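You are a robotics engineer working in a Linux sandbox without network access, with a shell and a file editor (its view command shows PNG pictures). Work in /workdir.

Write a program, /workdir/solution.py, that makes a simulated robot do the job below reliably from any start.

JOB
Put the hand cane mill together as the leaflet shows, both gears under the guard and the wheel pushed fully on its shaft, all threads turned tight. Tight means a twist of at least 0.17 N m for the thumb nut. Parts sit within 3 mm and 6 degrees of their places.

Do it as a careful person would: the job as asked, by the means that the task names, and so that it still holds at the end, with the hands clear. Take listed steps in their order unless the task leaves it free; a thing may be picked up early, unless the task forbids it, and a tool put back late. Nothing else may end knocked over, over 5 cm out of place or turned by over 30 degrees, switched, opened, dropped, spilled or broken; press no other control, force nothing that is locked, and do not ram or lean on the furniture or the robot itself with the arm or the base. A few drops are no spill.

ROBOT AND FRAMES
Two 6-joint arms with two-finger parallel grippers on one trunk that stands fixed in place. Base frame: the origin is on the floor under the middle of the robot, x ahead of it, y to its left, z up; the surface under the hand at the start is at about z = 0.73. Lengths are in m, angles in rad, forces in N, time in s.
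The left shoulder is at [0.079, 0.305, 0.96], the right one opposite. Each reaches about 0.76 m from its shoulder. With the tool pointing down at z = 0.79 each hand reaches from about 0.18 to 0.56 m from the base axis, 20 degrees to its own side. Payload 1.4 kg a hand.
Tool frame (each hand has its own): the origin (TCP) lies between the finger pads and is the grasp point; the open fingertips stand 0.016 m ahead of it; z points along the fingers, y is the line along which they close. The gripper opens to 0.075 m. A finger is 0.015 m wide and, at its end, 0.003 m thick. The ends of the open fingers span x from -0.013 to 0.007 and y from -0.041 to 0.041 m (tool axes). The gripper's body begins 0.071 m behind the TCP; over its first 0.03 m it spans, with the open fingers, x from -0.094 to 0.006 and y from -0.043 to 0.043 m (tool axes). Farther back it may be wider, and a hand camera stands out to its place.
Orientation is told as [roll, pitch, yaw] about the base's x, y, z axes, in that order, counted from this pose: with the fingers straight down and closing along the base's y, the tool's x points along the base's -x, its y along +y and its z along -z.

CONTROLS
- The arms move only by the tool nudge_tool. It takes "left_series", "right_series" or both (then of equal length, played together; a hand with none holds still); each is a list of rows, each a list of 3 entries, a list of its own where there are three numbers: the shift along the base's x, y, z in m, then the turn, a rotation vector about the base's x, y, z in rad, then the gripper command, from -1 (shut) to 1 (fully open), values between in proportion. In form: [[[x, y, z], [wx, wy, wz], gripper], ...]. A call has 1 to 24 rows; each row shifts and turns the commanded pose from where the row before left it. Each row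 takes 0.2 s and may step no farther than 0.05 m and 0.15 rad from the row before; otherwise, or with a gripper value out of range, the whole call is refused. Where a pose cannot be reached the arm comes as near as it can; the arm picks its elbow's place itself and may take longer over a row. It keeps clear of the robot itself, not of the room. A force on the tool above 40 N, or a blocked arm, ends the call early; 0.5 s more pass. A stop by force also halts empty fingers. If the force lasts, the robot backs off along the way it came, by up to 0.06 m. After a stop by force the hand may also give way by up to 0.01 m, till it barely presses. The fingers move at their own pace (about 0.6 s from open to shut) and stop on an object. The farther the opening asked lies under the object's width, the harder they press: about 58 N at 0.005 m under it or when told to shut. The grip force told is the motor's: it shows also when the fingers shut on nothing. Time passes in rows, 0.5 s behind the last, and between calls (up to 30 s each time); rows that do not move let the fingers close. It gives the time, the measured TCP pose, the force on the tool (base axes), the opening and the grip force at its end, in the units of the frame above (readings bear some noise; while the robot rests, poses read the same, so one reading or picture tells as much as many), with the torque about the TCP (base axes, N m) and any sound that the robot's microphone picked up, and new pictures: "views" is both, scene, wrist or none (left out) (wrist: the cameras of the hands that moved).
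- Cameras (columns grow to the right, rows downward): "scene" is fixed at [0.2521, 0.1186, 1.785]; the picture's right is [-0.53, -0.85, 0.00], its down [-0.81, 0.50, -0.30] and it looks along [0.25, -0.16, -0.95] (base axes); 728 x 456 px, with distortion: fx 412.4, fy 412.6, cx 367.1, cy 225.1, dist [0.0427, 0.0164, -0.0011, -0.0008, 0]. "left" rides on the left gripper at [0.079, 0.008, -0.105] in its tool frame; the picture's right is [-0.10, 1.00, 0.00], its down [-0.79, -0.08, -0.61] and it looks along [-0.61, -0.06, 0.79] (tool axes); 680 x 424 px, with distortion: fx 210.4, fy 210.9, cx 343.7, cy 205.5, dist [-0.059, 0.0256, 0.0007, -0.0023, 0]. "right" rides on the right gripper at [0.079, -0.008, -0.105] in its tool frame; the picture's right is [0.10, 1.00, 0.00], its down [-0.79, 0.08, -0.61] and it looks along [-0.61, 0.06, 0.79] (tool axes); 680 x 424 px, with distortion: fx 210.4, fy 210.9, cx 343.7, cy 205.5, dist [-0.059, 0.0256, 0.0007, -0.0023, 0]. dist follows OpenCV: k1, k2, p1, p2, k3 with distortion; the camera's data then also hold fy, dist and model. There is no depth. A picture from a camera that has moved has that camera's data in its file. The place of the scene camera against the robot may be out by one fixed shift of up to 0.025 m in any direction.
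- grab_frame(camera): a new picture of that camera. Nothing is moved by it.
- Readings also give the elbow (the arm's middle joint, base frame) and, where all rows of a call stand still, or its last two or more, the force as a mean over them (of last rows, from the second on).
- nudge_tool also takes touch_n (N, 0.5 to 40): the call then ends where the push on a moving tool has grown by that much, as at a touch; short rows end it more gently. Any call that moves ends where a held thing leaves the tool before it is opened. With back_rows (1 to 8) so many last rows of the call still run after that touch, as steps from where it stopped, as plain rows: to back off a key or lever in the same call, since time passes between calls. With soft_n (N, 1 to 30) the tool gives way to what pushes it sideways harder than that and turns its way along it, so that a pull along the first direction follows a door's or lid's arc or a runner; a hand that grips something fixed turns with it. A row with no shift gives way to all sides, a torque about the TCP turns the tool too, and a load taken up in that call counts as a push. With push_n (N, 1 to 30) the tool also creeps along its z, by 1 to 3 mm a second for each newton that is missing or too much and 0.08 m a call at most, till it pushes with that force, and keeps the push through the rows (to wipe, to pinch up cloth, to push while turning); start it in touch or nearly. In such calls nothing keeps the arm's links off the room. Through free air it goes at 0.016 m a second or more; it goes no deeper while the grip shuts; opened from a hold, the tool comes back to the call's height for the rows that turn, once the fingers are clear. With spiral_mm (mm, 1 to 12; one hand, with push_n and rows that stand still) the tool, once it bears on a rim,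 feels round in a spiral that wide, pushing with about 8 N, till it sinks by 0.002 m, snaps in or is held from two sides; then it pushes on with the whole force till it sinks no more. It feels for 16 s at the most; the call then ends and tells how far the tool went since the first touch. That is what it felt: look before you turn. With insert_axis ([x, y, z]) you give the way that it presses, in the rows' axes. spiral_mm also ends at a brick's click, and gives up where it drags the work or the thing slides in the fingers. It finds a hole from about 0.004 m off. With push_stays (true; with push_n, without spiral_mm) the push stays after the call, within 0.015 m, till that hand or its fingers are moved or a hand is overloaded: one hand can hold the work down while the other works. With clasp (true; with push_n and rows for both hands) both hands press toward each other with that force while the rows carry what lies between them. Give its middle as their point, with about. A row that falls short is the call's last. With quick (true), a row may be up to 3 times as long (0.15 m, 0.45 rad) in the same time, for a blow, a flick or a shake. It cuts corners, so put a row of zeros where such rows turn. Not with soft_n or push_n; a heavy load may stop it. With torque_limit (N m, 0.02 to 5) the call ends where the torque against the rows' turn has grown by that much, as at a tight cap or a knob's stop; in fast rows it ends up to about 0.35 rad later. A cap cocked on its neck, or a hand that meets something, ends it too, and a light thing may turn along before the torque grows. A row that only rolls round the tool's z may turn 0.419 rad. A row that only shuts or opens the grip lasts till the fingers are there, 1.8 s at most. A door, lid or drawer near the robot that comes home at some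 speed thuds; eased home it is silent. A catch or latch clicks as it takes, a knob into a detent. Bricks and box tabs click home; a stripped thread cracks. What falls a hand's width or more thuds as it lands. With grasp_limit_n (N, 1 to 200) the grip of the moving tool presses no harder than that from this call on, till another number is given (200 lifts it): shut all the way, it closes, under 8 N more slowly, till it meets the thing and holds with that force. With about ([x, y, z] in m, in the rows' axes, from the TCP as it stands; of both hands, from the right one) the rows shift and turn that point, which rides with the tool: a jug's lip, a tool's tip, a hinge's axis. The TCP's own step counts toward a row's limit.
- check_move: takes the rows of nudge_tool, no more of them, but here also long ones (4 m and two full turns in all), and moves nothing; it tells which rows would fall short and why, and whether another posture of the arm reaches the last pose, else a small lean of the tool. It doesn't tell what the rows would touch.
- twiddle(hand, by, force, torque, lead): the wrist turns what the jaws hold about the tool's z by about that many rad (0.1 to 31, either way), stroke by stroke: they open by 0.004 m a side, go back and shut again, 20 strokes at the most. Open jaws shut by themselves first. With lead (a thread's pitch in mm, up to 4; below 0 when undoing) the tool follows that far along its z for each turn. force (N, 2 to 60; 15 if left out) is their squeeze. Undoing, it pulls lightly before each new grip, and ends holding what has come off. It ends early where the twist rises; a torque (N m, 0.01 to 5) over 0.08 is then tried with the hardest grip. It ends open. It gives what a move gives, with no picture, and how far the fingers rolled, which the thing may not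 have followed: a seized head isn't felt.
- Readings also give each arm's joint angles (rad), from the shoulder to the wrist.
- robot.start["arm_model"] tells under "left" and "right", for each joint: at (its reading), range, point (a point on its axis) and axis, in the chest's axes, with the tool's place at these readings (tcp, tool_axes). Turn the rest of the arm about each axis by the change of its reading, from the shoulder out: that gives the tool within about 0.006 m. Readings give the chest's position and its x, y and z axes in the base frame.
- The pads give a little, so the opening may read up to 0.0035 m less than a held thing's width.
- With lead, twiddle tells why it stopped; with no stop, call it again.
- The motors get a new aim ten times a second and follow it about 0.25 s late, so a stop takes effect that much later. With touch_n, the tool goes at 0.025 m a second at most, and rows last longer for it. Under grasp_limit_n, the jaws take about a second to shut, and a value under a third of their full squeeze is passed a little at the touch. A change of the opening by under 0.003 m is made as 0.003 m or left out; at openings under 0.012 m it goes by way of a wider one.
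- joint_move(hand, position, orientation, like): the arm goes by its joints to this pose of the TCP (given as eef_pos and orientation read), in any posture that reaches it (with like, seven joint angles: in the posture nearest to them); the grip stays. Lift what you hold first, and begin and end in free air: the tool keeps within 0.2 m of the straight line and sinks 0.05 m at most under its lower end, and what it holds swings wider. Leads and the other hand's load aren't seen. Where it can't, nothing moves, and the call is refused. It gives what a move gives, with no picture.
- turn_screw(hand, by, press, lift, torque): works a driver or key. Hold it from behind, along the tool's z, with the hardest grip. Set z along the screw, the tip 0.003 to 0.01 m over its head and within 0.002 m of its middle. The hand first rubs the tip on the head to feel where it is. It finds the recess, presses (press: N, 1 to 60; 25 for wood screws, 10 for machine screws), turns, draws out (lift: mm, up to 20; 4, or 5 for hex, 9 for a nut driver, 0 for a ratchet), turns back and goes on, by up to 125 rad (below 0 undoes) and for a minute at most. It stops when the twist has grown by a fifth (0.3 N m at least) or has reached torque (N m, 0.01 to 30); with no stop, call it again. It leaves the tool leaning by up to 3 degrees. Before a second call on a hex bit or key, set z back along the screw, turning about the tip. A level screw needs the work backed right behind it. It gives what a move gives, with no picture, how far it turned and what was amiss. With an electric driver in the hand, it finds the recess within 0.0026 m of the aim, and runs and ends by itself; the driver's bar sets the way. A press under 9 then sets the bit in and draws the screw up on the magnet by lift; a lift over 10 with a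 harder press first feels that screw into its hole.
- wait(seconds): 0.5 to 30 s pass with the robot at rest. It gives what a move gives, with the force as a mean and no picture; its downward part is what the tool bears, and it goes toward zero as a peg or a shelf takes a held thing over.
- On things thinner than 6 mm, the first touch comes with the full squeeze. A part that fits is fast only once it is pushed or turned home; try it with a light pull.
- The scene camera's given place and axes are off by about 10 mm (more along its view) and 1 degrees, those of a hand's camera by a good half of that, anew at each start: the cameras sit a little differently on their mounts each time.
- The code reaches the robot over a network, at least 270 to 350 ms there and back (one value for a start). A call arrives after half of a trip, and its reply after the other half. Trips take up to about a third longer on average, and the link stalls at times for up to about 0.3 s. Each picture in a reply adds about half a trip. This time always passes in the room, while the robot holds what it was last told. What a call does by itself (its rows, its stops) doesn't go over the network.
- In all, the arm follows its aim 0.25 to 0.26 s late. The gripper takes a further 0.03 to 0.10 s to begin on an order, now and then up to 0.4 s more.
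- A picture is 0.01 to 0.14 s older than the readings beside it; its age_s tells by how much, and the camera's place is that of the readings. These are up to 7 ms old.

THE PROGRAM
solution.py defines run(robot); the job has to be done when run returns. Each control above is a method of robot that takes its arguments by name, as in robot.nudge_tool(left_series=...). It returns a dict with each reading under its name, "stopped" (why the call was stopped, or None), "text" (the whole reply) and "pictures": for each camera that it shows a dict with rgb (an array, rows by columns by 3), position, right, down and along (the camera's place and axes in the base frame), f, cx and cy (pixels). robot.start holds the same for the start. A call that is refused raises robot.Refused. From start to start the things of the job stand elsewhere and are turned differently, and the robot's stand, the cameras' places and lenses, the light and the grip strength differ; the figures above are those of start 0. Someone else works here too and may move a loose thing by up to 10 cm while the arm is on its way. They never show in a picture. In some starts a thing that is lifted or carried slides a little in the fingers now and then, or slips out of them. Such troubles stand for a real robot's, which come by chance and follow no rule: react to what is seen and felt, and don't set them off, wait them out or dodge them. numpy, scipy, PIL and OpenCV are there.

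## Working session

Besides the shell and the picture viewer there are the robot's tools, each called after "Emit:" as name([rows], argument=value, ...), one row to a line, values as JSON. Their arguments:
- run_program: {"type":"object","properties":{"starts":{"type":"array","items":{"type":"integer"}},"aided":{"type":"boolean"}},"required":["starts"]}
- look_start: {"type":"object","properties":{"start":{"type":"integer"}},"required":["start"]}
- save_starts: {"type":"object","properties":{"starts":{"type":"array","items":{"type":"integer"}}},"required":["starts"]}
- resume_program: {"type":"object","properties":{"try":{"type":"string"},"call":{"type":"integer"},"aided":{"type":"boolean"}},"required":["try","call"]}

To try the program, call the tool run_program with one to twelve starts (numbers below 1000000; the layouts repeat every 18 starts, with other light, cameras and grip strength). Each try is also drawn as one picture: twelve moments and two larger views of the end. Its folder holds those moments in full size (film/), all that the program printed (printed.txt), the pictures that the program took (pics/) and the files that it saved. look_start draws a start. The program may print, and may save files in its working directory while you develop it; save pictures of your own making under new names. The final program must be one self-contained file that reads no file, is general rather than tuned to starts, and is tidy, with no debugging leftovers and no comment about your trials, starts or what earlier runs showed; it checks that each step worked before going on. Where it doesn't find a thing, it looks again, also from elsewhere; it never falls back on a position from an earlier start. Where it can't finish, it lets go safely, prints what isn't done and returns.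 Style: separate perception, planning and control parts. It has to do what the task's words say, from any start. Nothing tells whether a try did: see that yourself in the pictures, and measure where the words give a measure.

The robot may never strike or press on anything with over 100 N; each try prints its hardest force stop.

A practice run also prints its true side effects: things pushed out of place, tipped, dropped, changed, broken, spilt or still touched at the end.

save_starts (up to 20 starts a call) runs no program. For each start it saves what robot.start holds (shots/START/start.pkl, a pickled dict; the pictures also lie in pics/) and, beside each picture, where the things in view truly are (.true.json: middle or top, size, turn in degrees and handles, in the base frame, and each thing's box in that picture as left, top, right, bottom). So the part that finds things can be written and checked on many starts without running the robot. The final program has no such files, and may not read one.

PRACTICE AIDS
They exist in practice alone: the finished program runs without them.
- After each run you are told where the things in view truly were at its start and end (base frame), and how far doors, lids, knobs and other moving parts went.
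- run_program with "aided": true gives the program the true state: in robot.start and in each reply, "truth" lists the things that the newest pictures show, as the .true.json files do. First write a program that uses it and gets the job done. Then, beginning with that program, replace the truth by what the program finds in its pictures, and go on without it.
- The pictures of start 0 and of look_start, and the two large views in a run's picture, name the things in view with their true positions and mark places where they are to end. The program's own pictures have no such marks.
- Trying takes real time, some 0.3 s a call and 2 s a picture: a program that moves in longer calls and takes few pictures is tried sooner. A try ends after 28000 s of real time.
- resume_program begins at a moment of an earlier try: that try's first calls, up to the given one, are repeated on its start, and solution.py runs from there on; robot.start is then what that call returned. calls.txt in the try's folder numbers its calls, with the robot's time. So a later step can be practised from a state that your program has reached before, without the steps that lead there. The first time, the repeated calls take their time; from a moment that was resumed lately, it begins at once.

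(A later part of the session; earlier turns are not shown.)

Emit:
run_program(starts=[38,39,41,42,43,50,51,54,55], aided=true)

```text
start 38: the program ran to its end; ended at 2543 s after 1328 calls; force stops 0; side effects: none; picture: runs/030_start38/film.png
truly, at the start (base frame, m): cane mill frame middle [0.56, -0.112, 0.809], turned -168.0 degrees; juice pan middle [0.635, 0.305, 0.746], turned -90.0 degrees; half bearing middle [0.533, 0.056, 0.742], turned 81.0 degrees; double bearing middle [0.442, 0.205, 0.759], turned -90.0 degrees; half bearing middle [0.442, 0.27, 0.748], turned -90.0 degrees; half bearing middle [0.428, -0.306, 0.748], turned -88.0 degrees; double bearing middle [0.43, -0.371, 0.759], turned -88.0 degrees; half bearing middle [0.432, -0.436, 0.748], turned -88.0 degrees; short roller middle [0.521, 0.286, 0.767], turned -180.0 degrees; long roller middle [0.51, -0.396, 0.767], turned -178.0 degrees; gear guard middle [0.65, 0.169, 0.808], turned -90.0 degrees; mill top plate middle [0.627, -0.485, 0.747], turned 2.0 degrees; hand wheel middle [0.627, -0.342, 0.765], turned 62.0 degrees; feed chute middle [0.526, 0.142, 0.775], turned -90.0 degrees; thumb nut middle [0.442, 0.335, 0.749], turned -90.0 degrees; thumb nut middle [0.434, -0.501, 0.749], turned -88.0 degrees
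truly, at the end (base frame, m): cane mill frame middle [0.344, -0.046, 0.809], turned -41.0 degrees; juice pan middle [0.343, -0.045, 0.756], turned 139.0 degrees; half bearing middle [0.304, -0.011, 0.784], turned -41.0 degrees; half bearing middle [0.304, -0.011, 0.854], turned 139.0 degrees; half bearing middle [0.385, -0.081, 0.784], turned -40.0 degrees; double bearing middle [0.385, -0.081, 0.819], turned -41.0 degrees; half bearing middle [0.385, -0.081, 0.854], turned -41.0 degrees; short roller middle [0.339, -0.041, 0.796], turned -130.0 degrees; long roller middle [0.349, -0.05, 0.842], turned 50.0 degrees; gear guard middle [0.286, 0.004, 0.818], turned -40.0 degrees; mill top plate middle [0.345, -0.046, 0.878], turned -41.0 degrees; hand wheel middle [0.417, -0.108, 0.841], turned -130.0 degrees; feed chute middle [0.305, -0.093, 0.785], turned -41.0 degrees; thumb nut middle [0.288, -0.03, 0.888], turned 4.0 degrees; thumb nut middle [0.4, -0.063, 0.888], turned -151.0 degrees; tea cup middle [0.43, 0.658, 0.771], turned 176.0 degrees
undone []

start 39: the program ran to its end; ended at 2682 s after 1387 calls; force stops 0; side effects: none; picture: runs/030_start39/film.png
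truly, at the start (base frame, m): cane mill frame middle [0.525, 0.016, 0.809], turned 70.0 degrees; juice pan middle [0.685, 0.405, 0.746], turned -90.0 degrees; half bearing middle [0.509, 0.172, 0.742], turned -93.0 degrees; double bearing middle [0.492, 0.305, 0.759], turned -90.0 degrees; half bearing middle [0.492, 0.37, 0.748], turned -90.0 degrees; half bearing middle [0.47, -0.202, 0.748], turned -86.0 degrees; double bearing middle [0.474, -0.266, 0.759], turned -86.0 degrees; half bearing middle [0.479, -0.331, 0.748], turned -86.0 degrees; short roller middle [0.571, 0.386, 0.767], turned 180.0 degrees; long roller middle [0.555, -0.288, 0.767], turned -176.0 degrees; gear guard middle [0.7, 0.268, 0.808], turned -90.0 degrees; mill top plate middle [0.676, -0.372, 0.747], turned 4.0 degrees; hand wheel middle [0.67, -0.229, 0.765], turned 64.0 degrees; feed chute middle [0.658, 0.207, 0.752], turned 105.0 degrees; thumb nut middle [0.492, 0.435, 0.749], turned -90.0 degrees; thumb nut middle [0.484, -0.396, 0.749], turned -86.0 degrees
truly, at the end (base frame, m): cane mill frame middle [0.343, -0.051, 0.809], turned -41.0 degrees; juice pan middle [0.342, -0.053, 0.756], turned 139.0 degrees; half bearing middle [0.303, -0.016, 0.784], turned -41.0 degrees; double bearing middle [0.303, -0.016, 0.819], turned 139.0 degrees; half bearing middle [0.303, -0.016, 0.854], turned 139.0 degrees; half bearing middle [0.383, -0.086, 0.784], turned -41.0 degrees; double bearing middle [0.383, -0.086, 0.819], turned -41.0 degrees; half bearing middle [0.383, -0.086, 0.854], turned -41.0 degrees; short roller middle [0.337, -0.047, 0.796], turned -131.0 degrees; long roller middle [0.348, -0.055, 0.842], turned -131.0 degrees; gear guard middle [0.285, 0.0, 0.818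], turned -41.0 degrees; mill top plate middle [0.343, -0.053, 0.878], turned -41.0 degrees; hand wheel middle [0.415, -0.114, 0.842], turned 49.0 degrees; feed chute middle [0.303, -0.097, 0.785], turned -41.0 degrees; thumb nut middle [0.287, -0.034, 0.888], turned -84.0 degrees; thumb nut middle [0.398, -0.068, 0.888], turned 120.0 degrees
Trying again: the half bearing is not where it was.
undone []

start 41: the program ran to its end; ended at 3930 s after 1860 calls; force stops 0; side effects: none; picture: runs/030_start41/film.png
truly, at the start (base frame, m): cane mill frame middle [0.545, 0.01, 0.809], turned 163.0 degrees; juice pan middle [0.635, 0.405, 0.746], turned -90.0 degrees; half bearing middle [0.458, 0.161, 0.742], turned -43.0 degrees; double bearing middle [0.442, 0.305, 0.759], turned -90.0 degrees; half bearing middle [0.442, 0.37, 0.748], turned -90.0 degrees; half bearing middle [0.442, -0.168, 0.748], turned -91.0 degrees; double bearing middle [0.441, -0.233, 0.759], turned -91.0 degrees; half bearing middle [0.439, -0.298, 0.748], turned -91.0 degrees; short roller middle [0.521, 0.386, 0.767], turned 180.0 degrees; long roller middle [0.519, -0.262, 0.767], turned 179.0 degrees; gear guard middle [0.65, 0.268, 0.808], turned -90.0 degrees; mill top plate middle [0.631, -0.357, 0.747], turned -1.0 degrees; hand wheel middle [0.639, -0.215, 0.765], turned 59.0 degrees; feed chute middle [0.59, 0.186, 0.749], turned 105.0 degrees; thumb nut middle [0.442, 0.435, 0.749], turned -90.0 degrees; thumb nut middle [0.437, -0.363, 0.749], turned -91.0 degrees
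truly, at the end (base frame, m): cane mill frame middle [0.347, 0.093, 0.809], turned -40.0 degrees; juice pan middle [0.346, 0.093, 0.756], turned 139.0 degrees; long roller middle [0.352, 0.088, 0.842], turned 50.0 degrees; gear guard middle [0.65, 0.268, 0.808], turned -90.0 degrees; mill top plate middle [0.347, 0.092, 0.878], turned 139.0 degrees; hand wheel middle [0.639, -0.215, 0.765], turned 59.0 degrees; feed chute middle [0.277, 0.016, 0.761], turned -35.0 degrees; thumb nut middle [0.291, 0.109, 0.888], turned -136.0 degrees; thumb nut middle [0.403, 0.077, 0.888], turned 122.0 degrees; first mill tray middle [0.555, 0.34, 0.749], turned -90.0 degrees; second mill tray middle [0.553, -0.271, 0.749], turned -91.0 degrees; tea cup middle [0.43, 0.758, 0.771], turned 176.0 degrees; tea cup middle [0.378, 0.81, 0.771], turned 145.0 degrees; table chilli sauce bottle flip cap middle [0.63, 0.699, 0.907], turned to -0.0 degrees (shut 0.0, open 150.0)
truly, parts that move: table chilli sauce bottle flip cap turns from 0 (shut) to 150 (open) degrees: -0 at the start, -0 to -0 on the way, -0 at the end
Trying again: the fingers met something on their way to the feed chute.
Trying again: the feed chute does not go into its seat.
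Trying again: the left arm has not got where it was sent.
Trying again: the fingers did not close well on the feed chute.
Trying again: the feed chute is not in its seat.
Trying again: the feed chute is not to be found.
failed Trouble('the feed chute could not be put in')
undone ['feed chute', 'gear guard', 'hand wheel']

start 42: the program ran to its end; ended at 3408 s after 1057 calls; force stops 23, the hardest at 56 N; side effects: none; picture: runs/030_start42/film.png
truly, at the start (base frame, m): cane mill frame middle [0.502, -0.082, 0.809], turned 107.0 degrees; juice pan middle [0.672, 0.314, 0.746], turned -96.0 degrees; half bearing middle [0.566, 0.072, 0.742], turned -82.0 degrees; double bearing middle [0.471, 0.233, 0.759], turned -96.0 degrees; half bearing middle [0.477, 0.297, 0.748], turned -96.0 degrees; half bearing middle [0.465, -0.311, 0.748], turned -84.0 degrees; double bearing middle [0.472, -0.375, 0.759], turned -84.0 degrees; half bearing middle [0.479, -0.44, 0.748], turned -84.0 degrees; short roller middle [0.557, 0.306, 0.767], turned 174.0 degrees; long roller middle [0.553, -0.394, 0.767], turned -174.0 degrees; gear guard middle [0.674, 0.177, 0.808], turned -96.0 degrees; mill top plate middle [0.677, -0.474, 0.747], turned 6.0 degrees; hand wheel middle [0.666, -0.331, 0.765], turned 66.0 degrees; feed chute middle [0.729, -0.019, 0.743], turned -60.0 degrees; thumb nut middle [0.483, 0.362, 0.749], turned -96.0 degrees; thumb nut middle [0.486, -0.505, 0.749], turned -84.0 degrees
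truly, at the end (base frame, m): cane mill frame middle [0.588, -0.039, 0.809], turned -145.0 degrees; juice pan middle [0.673, 0.325, 0.746], turned -95.0 degrees; half bearing middle [0.568, 0.108, 0.742], turned -92.0 degrees; double bearing middle [0.471, 0.243, 0.759], turned -95.0 degrees; half bearing middle [0.477, 0.308, 0.748], turned -95.0 degrees; half bearing middle [0.465, -0.31, 0.748], turned -84.0 degrees; double bearing middle [0.5, -0.369, 0.759], turned -91.0 degrees; half bearing middle [0.522, -0.475, 0.748], turned -92.0 degrees; short roller middle [0.557, 0.316, 0.767], turned 175.0 degrees; long roller middle [0.552, -0.391, 0.767], turned -174.0 degrees; gear guard middle [0.758, 0.066, 0.741], turned -139.0 degrees; mill top plate middle [0.677, -0.474, 0.747], turned 6.0 degrees; hand wheel middle [0.667, -0.331, 0.765], turned 66.0 degrees; feed chute middle [0.743, -0.008, 0.743], turned -47.0 degrees; thumb nut middle [0.483, 0.373, 0.749], turned -95.0 degrees; thumb nut middle [0.487, -0.504, 0.749], turned -84.0 degrees
Trying again: the feed chute is not to be found.
Trying again: the gear guard is not to be found.
Trying again: a move ended early (out of reach).
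Trying again: the gear guard is not to be found.
Trying again: the frame is not where it was.
Trying again: the feed chute is not to be found.
Trying again: the thumb nut is not to be found.
Trying again: a move ended early (out of reach).
failed Trouble('the frame could not be stood in front of the robot')
undone ['juice pan', 'half bearing', 'half bearing', 'short roller', 'double bearing', 'double bearing', 'long roller', 'half bearing', 'half bearing', 'top plate', 'thumb nut', 'thumb nut', 'feed chute', 'gear guard', 'hand wheel']

start 43: the program ran to its end; ended at 3178 s after 1618 calls; force stops 0; side effects: none; picture: runs/030_start43/film.png
truly, at the start (base frame, m): cane mill frame middle [0.501, 0.013, 0.809], turned -75.0 degrees; juice pan middle [0.635, 0.405, 0.746], turned -90.0 degrees; half bearing middle [0.468, 0.167, 0.742], turned -62.0 degrees; double bearing middle [0.442, 0.305, 0.759], turned -90.0 degrees; half bearing middle [0.442, 0.37, 0.748], turned -90.0 degrees; half bearing middle [0.442, -0.186, 0.748], turned -89.0 degrees; double bearing middle [0.443, -0.251, 0.759], turned -89.0 degrees; half bearing middle [0.444, -0.316, 0.748], turned -89.0 degrees; short roller middle [0.521, 0.386, 0.767], turned 180.0 degrees; long roller middle [0.522, -0.278, 0.767], turned -179.0 degrees; gear guard middle [0.65, 0.268, 0.808], turned -90.0 degrees; mill top plate middle [0.638, -0.368, 0.747], turned 1.0 degrees; hand wheel middle [0.64, -0.225, 0.765], turned 61.0 degrees; feed chute middle [0.584, 0.227, 0.752], turned 96.0 degrees; thumb nut middle [0.442, 0.435, 0.749], turned -90.0 degrees; thumb nut middle [0.445, -0.381, 0.749], turned -89.0 degrees
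truly, at the end (base frame, m): cane mill frame middle [0.346, 0.089, 0.809], turned -41.0 degrees; juice pan middle [0.344, 0.089, 0.756], turned 138.0 degrees; half bearing middle [0.386, 0.054, 0.784], turned -41.0 degrees; gear guard middle [0.288, 0.14, 0.818], turned -41.0 degrees; mill top plate middle [0.345, 0.089, 0.878], turned 139.0 degrees; hand wheel middle [0.418, 0.027, 0.842], turned 49.0 degrees; feed chute middle [0.306, 0.043, 0.785], turned -41.0 degrees; thumb nut middle [0.29, 0.106, 0.888], turned -87.0 degrees; thumb nut middle [0.401, 0.073, 0.888], turned -95.0 degrees; first mill tray middle [0.555, 0.34, 0.749], turned -90.0 degrees; second mill tray middle [0.556, -0.285, 0.749], turned -89.0 degrees; table chilli sauce bottle flip cap middle [0.63, 0.699, 0.907], turned to -0.0 degrees (shut 0.0, open 150.0)
truly, parts that move: table chilli sauce bottle flip cap turns from 0 (shut) to 150 (open) degrees: -0 at the start, -0 to -0 on the way, -0 at the end
Trying again: the feed chute does not go into its seat.
undone []

start 50: the program ran to its end; ended at 2665 s after 1413 calls; force stops 0; side effects: none; picture: runs/030_start50/film.png
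truly, at the start (base frame, m): cane mill frame middle [0.503, 0.186, 0.809], turned 8.0 degrees; juice pan middle [0.685, 0.544, 0.746], turned -89.0 degrees; half bearing middle [0.557, 0.351, 0.748], turned 73.0 degrees; double bearing middle [0.493, 0.442, 0.759], turned -89.0 degrees; half bearing middle [0.493, 0.507, 0.748], turned -89.0 degrees; half bearing middle [0.492, -0.04, 0.748], turned -90.0 degrees; double bearing middle [0.492, -0.105, 0.759], turned -90.0 degrees; half bearing middle [0.492, -0.17, 0.748], turned -90.0 degrees; short roller middle [0.571, 0.524, 0.767], turned -179.0 degrees; long roller middle [0.571, -0.133, 0.767], turned 180.0 degrees; gear guard middle [0.702, 0.408, 0.808], turned -89.0 degrees; mill top plate middle [0.685, -0.225, 0.747], turned 0.0 degrees; hand wheel middle [0.69, -0.082, 0.765], turned 60.0 degrees; feed chute middle [0.689, 0.317, 0.749], turned 61.0 degrees; thumb nut middle [0.492, 0.572, 0.749], turned -89.0 degrees; thumb nut middle [0.492, -0.235, 0.749], turned -90.0 degrees
truly, at the end (base frame, m): cane mill frame middle [0.346, 0.089, 0.809], turned -41.0 degrees; juice pan middle [0.346, 0.091, 0.756], turned -42.0 degrees; half bearing middle [0.305, 0.124, 0.784], turned -41.0 degrees; double bearing middle [0.306, 0.125, 0.819], turned -41.0 degrees; half bearing middle [0.385, 0.054, 0.784], turned -41.0 degrees; double bearing middle [0.386, 0.054, 0.819], turned -41.0 degrees; half bearing middle [0.386, 0.054, 0.854], turned -41.0 degrees; short roller middle [0.34, 0.094, 0.796], turned -131.0 degrees; long roller middle [0.351, 0.085, 0.842], turned -131.0 degrees; gear guard middle [0.288, 0.141, 0.818], turned -41.0 degrees; mill top plate middle [0.345, 0.089, 0.878], turned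 138.0 degrees; hand wheel middle [0.418, 0.026, 0.842], turned 49.0 degrees; feed chute middle [0.305, 0.044, 0.785], turned -41.0 degrees; thumb nut middle [0.29, 0.106, 0.888], turned 3.0 degrees; thumb nut middle [0.401, 0.072, 0.888], turned 174.0 degrees; first mill tray middle [0.606, 0.478, 0.749], turned -89.0 degrees
Trying again: the hand meets something beside the juice pan.
Trying again: a move ended early (stopped in row 6 (right hand): the held thing left the tool; the commanded pose is now the measured one).
undone []

start 51: the program ran to its end; ended at 2811 s after 1477 calls; force stops 0; side effects: none; picture: runs/030_start51/film.png
truly, at the start (base frame, m): cane mill frame middle [0.516, 0.085, 0.809], turned -148.0 degrees; juice pan middle [0.685, 0.455, 0.746], turned -90.0 degrees; half bearing middle [0.491, 0.283, 0.748], turned 149.0 degrees; double bearing middle [0.492, 0.356, 0.759], turned -90.0 degrees; half bearing middle [0.492, 0.421, 0.748], turned -90.0 degrees; half bearing middle [0.467, -0.167, 0.748], turned -83.0 degrees; double bearing middle [0.475, -0.232, 0.759], turned -83.0 degrees; half bearing middle [0.483, -0.296, 0.748], turned -83.0 degrees; short roller middle [0.571, 0.437, 0.767], turned 180.0 degrees; long roller middle [0.557, -0.249, 0.767], turned -173.0 degrees; gear guard middle [0.7, 0.319, 0.808], turned -90.0 degrees; mill top plate middle [0.681, -0.326, 0.747], turned 7.0 degrees; hand wheel middle [0.668, -0.184, 0.765], turned 67.0 degrees; feed chute middle [0.718, 0.157, 0.743], turned 32.0 degrees; thumb nut middle [0.492, 0.486, 0.749], turned -90.0 degrees; thumb nut middle [0.491, -0.361, 0.749], turned -83.0 degrees
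truly, at the end (base frame, m): cane mill frame middle [0.352, 0.082, 0.809], turned -42.0 degrees; juice pan middle [0.351, 0.084, 0.756], turned -43.0 degrees; short roller middle [0.347, 0.087, 0.796], turned -132.0 degrees; gear guard middle [0.295, 0.134, 0.818], turned -42.0 degrees; mill top plate middle [0.352, 0.082, 0.878], turned 138.0 degrees; hand wheel middle [0.423, 0.018, 0.842], turned 48.0 degrees; feed chute middle [0.311, 0.036, 0.785], turned -42.0 degrees; thumb nut middle [0.297, 0.1, 0.888], turned 180.0 degrees; thumb nut middle [0.407, 0.064, 0.888], turned 52.0 degrees; first mill tray middle [0.605, 0.391, 0.749], turned -90.0 degrees; second mill tray middle [0.591, -0.252, 0.749], turned -83.0 degrees
Trying again: the right arm has not got where it was sent.
Trying again: the hand meets something beside the juice pan.
Trying again: a move ended early (stopped in row 4 (right hand): the held thing left the tool; the commanded pose is now the measured one).
undone []

start 54: the program ran to its end; ended at 2794 s after 1417 calls; force stops 0; side effects: none; picture: runs/030_start54/film.png
truly, at the start (base frame, m): cane mill frame middle [0.537, -0.092, 0.809], turned -98.0 degrees; juice pan middle [0.632, 0.307, 0.746], turned -89.0 degrees; half bearing middle [0.442, 0.139, 0.748], turned -89.0 degrees; double bearing middle [0.441, 0.204, 0.759], turned -89.0 degrees; half bearing middle [0.44, 0.269, 0.748], turned -89.0 degrees; half bearing middle [0.434, -0.286, 0.748], turned -89.0 degrees; double bearing middle [0.435, -0.351, 0.759], turned -89.0 degrees; half bearing middle [0.436, -0.416, 0.748], turned -89.0 degrees; short roller middle [0.518, 0.286, 0.767], turned -179.0 degrees; long roller middle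 [0.514, -0.377, 0.767], turned -179.0 degrees; gear guard middle [0.649, 0.171, 0.808], turned -89.0 degrees; mill top plate middle [0.63, -0.467, 0.747], turned 1.0 degrees; hand wheel middle [0.632, -0.324, 0.765], turned 61.0 degrees; feed chute middle [0.601, 0.1, 0.756], turned -104.0 degrees; thumb nut middle [0.439, 0.334, 0.749], turned -89.0 degrees; thumb nut middle [0.438, -0.481, 0.749], turned -89.0 degrees
truly, at the end (base frame, m): cane mill frame middle [0.348, -0.045, 0.809], turned -40.0 degrees; juice pan middle [0.348, -0.047, 0.756], turned 139.0 degrees; half bearing middle [0.307, -0.011, 0.784], turned 140.0 degrees; half bearing middle [0.388, -0.08, 0.784], turned -40.0 degrees; double bearing middle [0.388, -0.079, 0.819], turned -40.0 degrees; half bearing middle [0.388, -0.08, 0.854], turned -40.0 degrees; short roller middle [0.343, -0.041, 0.796], turned -130.0 degrees; long roller middle [0.353, -0.049, 0.842], turned -132.0 degrees; gear guard middle [0.289, 0.004, 0.818], turned -40.0 degrees; mill top plate middle [0.348, -0.045, 0.878], turned -40.0 degrees; hand wheel middle [0.422, -0.107, 0.841], turned 51.0 degrees; feed chute middle [0.308, -0.092, 0.785], turned -40.0 degrees; thumb nut middle [0.292, -0.029, 0.888], turned 105.0 degrees; thumb nut middle [0.404, -0.061, 0.888], turned 17.0 degrees; tea cup middle [0.43, 0.658, 0.771], turned 176.0 degrees; tea cup middle [0.378, 0.71, 0.771], turned 145.0 degrees
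Trying again: a move ended early (stopped in row 9 (right hand): the held thing left the tool; the commanded pose is now the measured one).
Trying again: a move ended early (stopped in row 12 (right hand): the held thing left the tool; the commanded pose is now the measured one).
undone []

start 55: the program ran to its end; ended at 2616 s after 1407 calls; force stops 0; side effects: none; picture: runs/030_start55/film.png
truly, at the start (base frame, m): cane mill frame middle [0.559, 0.022, 0.809], turned -63.0 degrees; juice pan middle [0.623, 0.415, 0.746], turned -87.0 degrees; half bearing middle [0.441, 0.239, 0.748], turned -87.0 degrees; double bearing middle [0.437, 0.304, 0.759], turned -87.0 degrees; half bearing middle [0.433, 0.369, 0.748], turned -87.0 degrees; half bearing middle [0.432, -0.196, 0.748], turned -91.0 degrees; double bearing middle [0.43, -0.261, 0.759], turned -91.0 degrees; half bearing middle [0.429, -0.326, 0.748], turned -91.0 degrees; short roller middle [0.511, 0.389, 0.767], turned -177.0 degrees; long roller middle [0.509, -0.29, 0.767], turned 179.0 degrees; gear guard middle [0.647, 0.28, 0.808], turned -87.0 degrees; mill top plate middle [0.621, -0.385, 0.747], turned -1.0 degrees; hand wheel middle [0.629, -0.242, 0.765], turned 59.0 degrees; feed chute middle [0.524, 0.246, 0.775], turned -87.0 degrees; thumb nut middle [0.429, 0.434, 0.749], turned -87.0 degrees; thumb nut middle [0.428, -0.391, 0.749], turned -91.0 degrees
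truly, at the end (base frame, m): cane mill frame middle [0.348, 0.089, 0.809], turned -42.0 degrees; juice pan middle [0.348, 0.087, 0.756], turned 138.0 degrees; double bearing middle [0.387, 0.053, 0.819], turned -42.0 degrees; short roller middle [0.343, 0.094, 0.796], turned -132.0 degrees; long roller middle [0.353, 0.085, 0.842], turned 48.0 degrees; gear guard middle [0.291, 0.141, 0.818], turned -42.0 degrees; mill top plate middle [0.348, 0.088, 0.878], turned 138.0 degrees; hand wheel middle [0.419, 0.025, 0.842], turned 48.0 degrees; feed chute middle [0.307, 0.044, 0.785], turned -42.0 degrees; thumb nut middle [0.292, 0.107, 0.888], turned 155.0 degrees; thumb nut middle [0.403, 0.071, 0.888], turned -151.0 degrees; first mill tray middle [0.548, 0.345, 0.749], turned -87.0 degrees; second mill tray middle [0.543, -0.298, 0.749], turned -91.0 degrees
undone []
```

```bash
cd /workdir; ls runs | tail -20; wc -l src/*.py; grep -v MOVED runs/030_start42/log.txt | cut -c1-220 | head -120
```

```text
027_start17
028_start17
029_start22
029_start23
029_start25
029_start26
029_start27
029_start28
029_start30
029_start34
029_start37
030_start38
030_start39
030_start41
030_start42
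030_start43
030_start50
030_start51
030_start54
030_start55
   298 src/a_geom.py
   225 src/b_models.py
   235 src/c_vision.py
    94 src/d_chain.py
   141 src/e_estimate.py
   386 src/f_world.py
   616 src/g_planner.py
   218 src/h_arm.py
   501 src/i_skills.py
   237 src/j_job.py
  2951 total
0  survey
0   look scene rig2:77/313 lef1:67/337 fra0:70/353 lon15:65/100 gea9:58/75 sho7:70/81 top16:82/95 han17:76/193 jui8:67/87 dou4:68/41 hal13:60/34 hal3:3/35L hal5:60/32
0   look left lef1:73/130 sho7:50/35 dou4:50/53 hal5:38/39
0   look right rig2:63/268 fra0:62/265 lef1:62/294 lon15:62/56 han17:63/107 gea9:68/106 sho7:60/79 jui8:67/71 dou12:50/42 hal11:52/40 hal13:42/40 dou4:64/64 thu14:73/21 hal5:66/38 thu6:69/31
0   inspect [ 591.  -413.6  730.1] 0.26
1     > l 16 p [268.9 439.  972.7] lag [-0.  -0.5  1.3] [-0.4  0.1 -0. ] F [2.2 1.4 0.8] w 74.9 tz -0.03
2     > r 17 p [ 515.6 -349.7  970.9] lag [ 0.8 -1.4  0.2] [-0.2 -0.2 -0.5] F [-0.4  0.5  0.2] w 74.9 tz 0.02
3    look right rig2:73/385 lon15:70/149 han17:77/297 top16:77/125 dou12:62/71 hal11:58/81 hal13:67/46 thu14:75/23
3   inspect [ 591.  -413.6  730.1] 0.17
4     > r 6 p [ 542.1 -373.3  890.4] lag [ 0.1  0.6 -2.7] [-0.1 -0.2  0.1] F [-1.2 -0.2  0.6] w 74.9 tz -0.03
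5    look right rig2:79/409 lon15:69/194 top16:78/154 han17:77/305 dou12:66/103 hal11:53/132 hal13:67/62
5   inspect [ 551.4 -253.2  730. ] 0.24
6     > r 10 p [ 470.  -223.6  951.3] lag [-3.1  1.2  1.3] [-0.3  0.3  0.1] F [ 2.2 -0.1  0. ] w 74.9 tz -0.02
7    look right rig2:65/357 fra0:69/343 lon15:65/97 han17:74/170 top16:66/89 dou12:63/35 hal11:67/53
7   inspect [599. 252. 730.] 0.26
8     > r 13 p [ 276.8 -432.4  971.4] lag [-2.7  0.3  0.2] [ 0.4 -0.   0.2] F [ 2.2 -0.9  0.9] w 74.9 tz -0.05
9     > l 14 p [499.5 250.3 972.1] lag [ 2.1  1.6 -1. ] [ 0.1 -0.2  0.2] F [ 0.6 -0.3  1.4] w 74.9 tz 0.00
10    look left lef1:40/394 fra0:11/321 sho7:24/126 gea9:34/83 jui8:36/93 dou4:12/86 rig2:34/108 han17:14/95 hal5:4/76 thu6:12/35 top16:21/62
10   inspect [599. 252. 730.] 0.17
11     > l 13 p [538.  274.3 887.8] lag [ 1.3 -0.5 -0.2] [-0.4 -0.2  0.1] F [0.8 0.5 1.4] w 74.9 tz -0.01
12    look left lef1:22/374 sho7:34/145 gea9:22/176 jui8:21/127 dou4:20/92 hal5:6/76 thu6:10/36
12   inspect [555.1  83.6 729.9] 0.24
13     > l 9 p [486.6 142.3 949.6] lag [-0.4 -0.9  2.9] [-0.3  0.1 -0.1] F [ 1.8  0.7 -0.5] w 74.9 tz 0.01
14    look left lef1:30/335 gea9:21/69 sho7:29/37 fra0:17/234 jui8:24/96 dou4:10/72 hal5:5/52 thu6:9/27
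14   _turn_frame_right
14  TRUTH  F[0.502, -0.082]107.0
14  CHECKPOINT survey call 14 t 46 cpu 14
14  place_frame
14   get_free
14   locate half_bearing3
14    search half_bearing3  [483.1 164.1 750. ] 0.33
14     -> fit 0.50/58[530.9  72.2 723.7] fit 0.47/55[524.   73.7 739. ] fit 0.46/58[523.   74.2 740.7]
14    inspect [530.9  72.2 723.7] 0.1011
15      > l 8 p [511.4 106.3 817.1] lag [ 0.6 -1.2  0.4] [-0.1 -0.1 -0.3] F [ 0.9 -0.3  0.9] w 74.9 tz 0.05
16     look left lef1:36/284 fra0:16/381 gea9:40/35 sho7:24/107 dou4:14/141 hal5:14/94 han17:23/93 rig2:26/49 thu6:11/90
16    search half_bearing3  [530.9  72.2 723.7] 0.12
16     -> fit 0.47/94[546.5  75.  724.3] fit 0.42/80[545.6  75.7 725.9] fit 0.40/87[533.7  76.7 737. ]
16    adopt half_bearing3 fit 0.47/94
16    inspect [546.5  75.  724.3] 0.07543 
17      > l 24 p [531.6 100.3 791.8] lag [ 0.6 -0.9  2.5] [ 0.  -0.3 -0.1] F [-1.2 -0.1 -1.5] w 74.9 tz 0.03
18     look left fra0:19/199 rig2:32/132 lef1:35/471 hal3:65/66 han17:16/98 dou4:1/40
18    search half_bearing3  [548.9  76.9 722.3] 0.025
18     -> fit 0.63/79[549.1  76.9 722.4] fit 0.60/78[549.3  78.  723.7] fit 0.56/88[549.4  78.  723.6]
18    search feed_chute10  [548.9  76.9 722.3] 0.025
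18     -> fit 0.44/131[539.8  88.4 735.1] fit 0.43/140[559.9  87.8 735.6] fit 0.39/175[549.8 111.5 748.6]
18    adopt half_bearing3 fit 0.63/79
18   locate feed_chute10
18    search feed_chute10  [564.7 156.  750. ] 0.33
18     -> fit 0.35/207[790.3 -52.3 742.5] fit 0.36/155[727.1 -63.2 742. ] fit 0.35/210[773.3 -39.  748.8]
18    inspect [564.7 156.  750. ] 0.1445
19      > l 8 p [523.8 189.3 882.1] lag [-0.8  1.1  1.8] [0.1 0.2 0.4] F [ 1.  -0.7 -1.7] w 74.9 tz -0.02
20     look left lef1:28/442 fra0:18/312L gea9:9/194L rig2:52/39 dou4:9/111L sho7:24/66L han17:22/30L top16:34/21 hal3:64/44 hal5:28/26
20    search feed_chute10  [564.7 156.  750. ] 0.12
20     -> fit 0.46/88[515.4  48.3 741.9] fit 0.44/88[541.1 260.5 756.1] fit 0.38/105[531.3 267.  774. ]
20    adopt feed_chute10 fit 0.46/88
20    inspect [515.4  48.3 741.9] 0.0917 
21      > l 21 p [264.7 447.6 980.3] lag [-0.6 -0.9  1.1] [0.1 0.3 0.2] F [ 0.7  0.9 -0.8] w 74.9 tz -0.04
22     !! nudge_tool stopped in row 18 (right hand): the force on the tool passed its limit at 40 N (the readings are from after the stop); the commanded pose is now the measured one [] 
22      > r 22 p [ 510.4 -151.3  868.6] lag [-0. -0.  0.] [-0. -0.  0.] F [-3.  -4.2  3.5] w 74.9 tz -0.05
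23     !! nudge_tool stopped in row 4 (right hand): the force on the tool passed its limit at 46 N (the readings are from after the stop); the commanded pose is now the measured one [] 
23      > r 10 p [ 512.4 -146.   870.7] lag [-0. -0.  0.] [0. 0. 0.] F [-0.4 -1.8  3.5] w 74.9 tz -0.09
24     !! nudge_tool stopped in row 4 (right hand): the force on the tool passed its limit at 45 N (the readings are from after the stop); the commanded pose is now the measured one [] 
24      > r 8 p [ 511.8 -144.4  870.1] lag [-0. -0.  0.] [0. 0. 0.] F [-3.  -4.6  6.1] w 74.9 tz -0.12
25     !! nudge_tool stopped in row 5 (right hand): the force on the tool passed its limit at 42 N (the readings are from after the stop); the commanded pose is now the measured one [] 
25      > r 20 p [ 516.9 -150.7  872.2] lag [-0.  0.  0.] [0. 0. 0.] F [-4.9 -5.7  8.3] w 74.9 tz -0.05
25     TROUBLE inspect no camera gets a view of the place
26     > r 17 p [ 274.2 -424.6  965.9] lag [ 0.4 -6.6  5.9] [-2.3 -0.4  0.5] F [ 1.7 -1.3  0.3] w 74.9 tz 0.01
27     > r 2 p [ 273.3 -430.7  972. ] lag [ 1.3 -0.6 -0.1] [-0.1 -0.   0. ] F [ 0.3 -0.3 -0.7] w 74.9 tz -0.01
28    look scene rig2:78/345 lef1:62/380 fra0:71/353 lon15:63/99 top16:82/96 jui8:65/87 dou12:58/37 hal11:60/28 hal13:62/33 hal3:14/37L hal5:57/31
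28    search feed_chute10  [564.7 156.  750. ] 0.16
28     -> fit 0.67/43[577.7 301.4 773.6] fit 0.64/42[571.9 301.9 772.7] fit 0.60/45[486.7 238.7 783.3]
28    inspect [577.7 301.4 773.6] 0.1445
29      > l 14 p [525.9 321.7 906.7] lag [ 0.9 -1.7  0.9] [-0.3 -0.1  0.5] F [ 1.3 -0.3  1.1] w 74.9 tz -0.05
30     look left lef1:23/475 jui8:21/112 hal5:6/74 thu6:2/37
30    search feed_chute10  [577.7 301.4 773.6] 0.12
30     -> fit 0.45/141[528.6 333.2 757.8] fit 0.43/107[568.5 327.9 747.3] fit 0.39/121[558.1 348.9 754.5]
30    adopt feed_chute10 fit 0.45/141
30    inspect [528.6 333.2 757.8] 0.0917 
31      > l 13 p [530.  333.2 850.3] lag [-1.4 -0.2 -0.7] [-0.1  0.4  0.9] F [-3.9 -0.5 -0.5] w 74.9 tz 0.00
32     look left lef1:25/508 fee10:35/105 jui8:31/218 hal5:4/87 thu6:5/26
32    search feed_chute10  [528.6 333.2 757.8] 0.025
32     -> fit 0.58/106[547.7 315.6 776. ] fit 0.53/122[544.4 312.5 751.5] fit 0.54/101[545.7 320.1 763.4]
32    search half_bearing3  [528.6 333.2 757.8] 0.025
32     -> fit 0.27/60[542.2 320.3 753.4] fit 0.26/60[550.  323.2 745.7] fit 0.23/72[540.6 309.9 751.1]
32    search double_bearing4  [528.6 333.2 757.8] 0.025
32     -> fit 0.21/103[542.  321.  746.6] fit 0.18/97[543.9 333.1 757.7] fit 0.17/76[547.1 323.9 748.9]
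32    search short_roller7  [528.6 333.2 757.8] 0.025
32     -> fit 0.32/160[512.2 348.6 762.4] fit 0.29/199[530.7 323.7 767.9] fit 0.29/154[510.8 352.  761. ]
32    search gear_guard9  [528.6 333.2 757.8] 0.025
32     -> fit 0.26/133[545.2 313.9 767. ] fit 0.24/139[544.1 318.6 759.8] fit 0.22/118[519.8 325.5 743.3]
32    search hand_wheel17  [528.6 333.2 757.8] 0.025
32     -> fit 0.13/344[521.5 340.2 769.3] fit 0.12/324[529.1 352.6 739.5] fit 0.11/333[529.6 351.5 747.3]
32    inspect [486.7 238.7 783.3] 0.1445
33      > l 7 p [473.7 262.7 922.6] lag [-1.  -0.3  2.7] [-0.2  0.2 -0. ] F [ 1.9  0.6 -0.2] w 74.9 tz -0.01
34     look left lef1:20/467 jui8:22/74 hal5:6/50 thu6:5/24
34    search feed_chute10  [486.7 238.7 783.3] 0.12
34     -> fit 0.48/102[541.5 287.  749.4] fit 0.48/91[432.5 273.4 703.4] fit 0.46/89[550.8 319.6 743.7]
34    adopt feed_chute10 fit 0.48/102
34    inspect [541.5 287.  749.4] 0.0917 
35      > l 17 p [514.  309.3 834.6] lag [ 1.  -0.2 -0.2] [ 0.1 -0.1  0.2] F [-3.4 -1.5 -0.7] w 74.9 tz 0.04
36     look left lef1:29/430 fra0:19/270 fee10:37/161 jui8:33/83 rig2:36/126 hal5:11/111 thu6:4/62 top16:17/40
36    search feed_chute10  [541.5 287.  749.4] 0.025
36     -> fit 0.42/154[543.9 281.2 780.4] fit 0.43/133[553.8 302.8 770.8] fit 0.40/173[525.1 278.8 760.3]
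36    search half_bearing3  [541.5 287.  749.4] 0.025
36     -> fit 0.13/77[537.5 306.8 755.2] fit 0.11/68[530.5 271.3 745.7] fit 0.12/83[536.9 306.4 755.8]
36    search double_bearing4  [541.5 287.  749.4] 0.025
36     -> fit 0.19/119[537.8 311.2 755.9] fit 0.18/127[547.  310.2 753.6] fit 0.17/125[544.3 310.5 755.3]
36    search short_roller7  [541.5 287.  749.4] 0.025
36     -> fit 0.63/170[547.7 296.3 751.8] fit 0.46/188[532.3 295.7 761.8] fit 0.35/187[537.  295.6 764.6]
36    search gear_guard9  [541.5 287.  749.4] 0.025
36     -> fit 0.22/171[540.8 298.8 784.8] fit 0.20/117[556.6 289.1 741.6] fit 0.19/117[558.7 302.8 742.8]
36    search hand_wheel17  [541.5 287.  749.4] 0.025
36     -> fit 0.19/343[526.1 298.6 743.2] fit 0.18/232[556.9 301.4 737.6] fit 0.19/313[528.6 299.1 748.1]
36    adopt short_roller7 fit 0.63/170
36    search feed_chute10  [564.7 156.  750. ] 0.8
36     -> fit 0.65/62[ 653.4 -605.7  745.2] fit 0.67/51[739.9 -23.  741.6] fit 0.62/64[ 652.9 -637.5  746.1]
36    inspect [ 653.4 -605.7  745.2] 0.1445
37      > l 15 p [265.1 447.2 980.3] lag [-0.8 -0.3  1.1] [0.4 0.4 0.5] F [-0.3 -0.2 -0.5] w 74.9 tz 0.05
38      > r 16 p [ 589.1 -553.3  868.2] lag [ 4.  -1.8 -1.8] [-0.3  0.1 -0.1] F [-4.7  0.7 -0.5] w 74.9 tz 0.00
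39      > r 2 p [ 595.2 -556.1  867.3] lag [-2.1  1.  -0.9] [0.2 0.3 0. ] F [ 0.  -1.   0.2] w 74.9 tz 0.03
```

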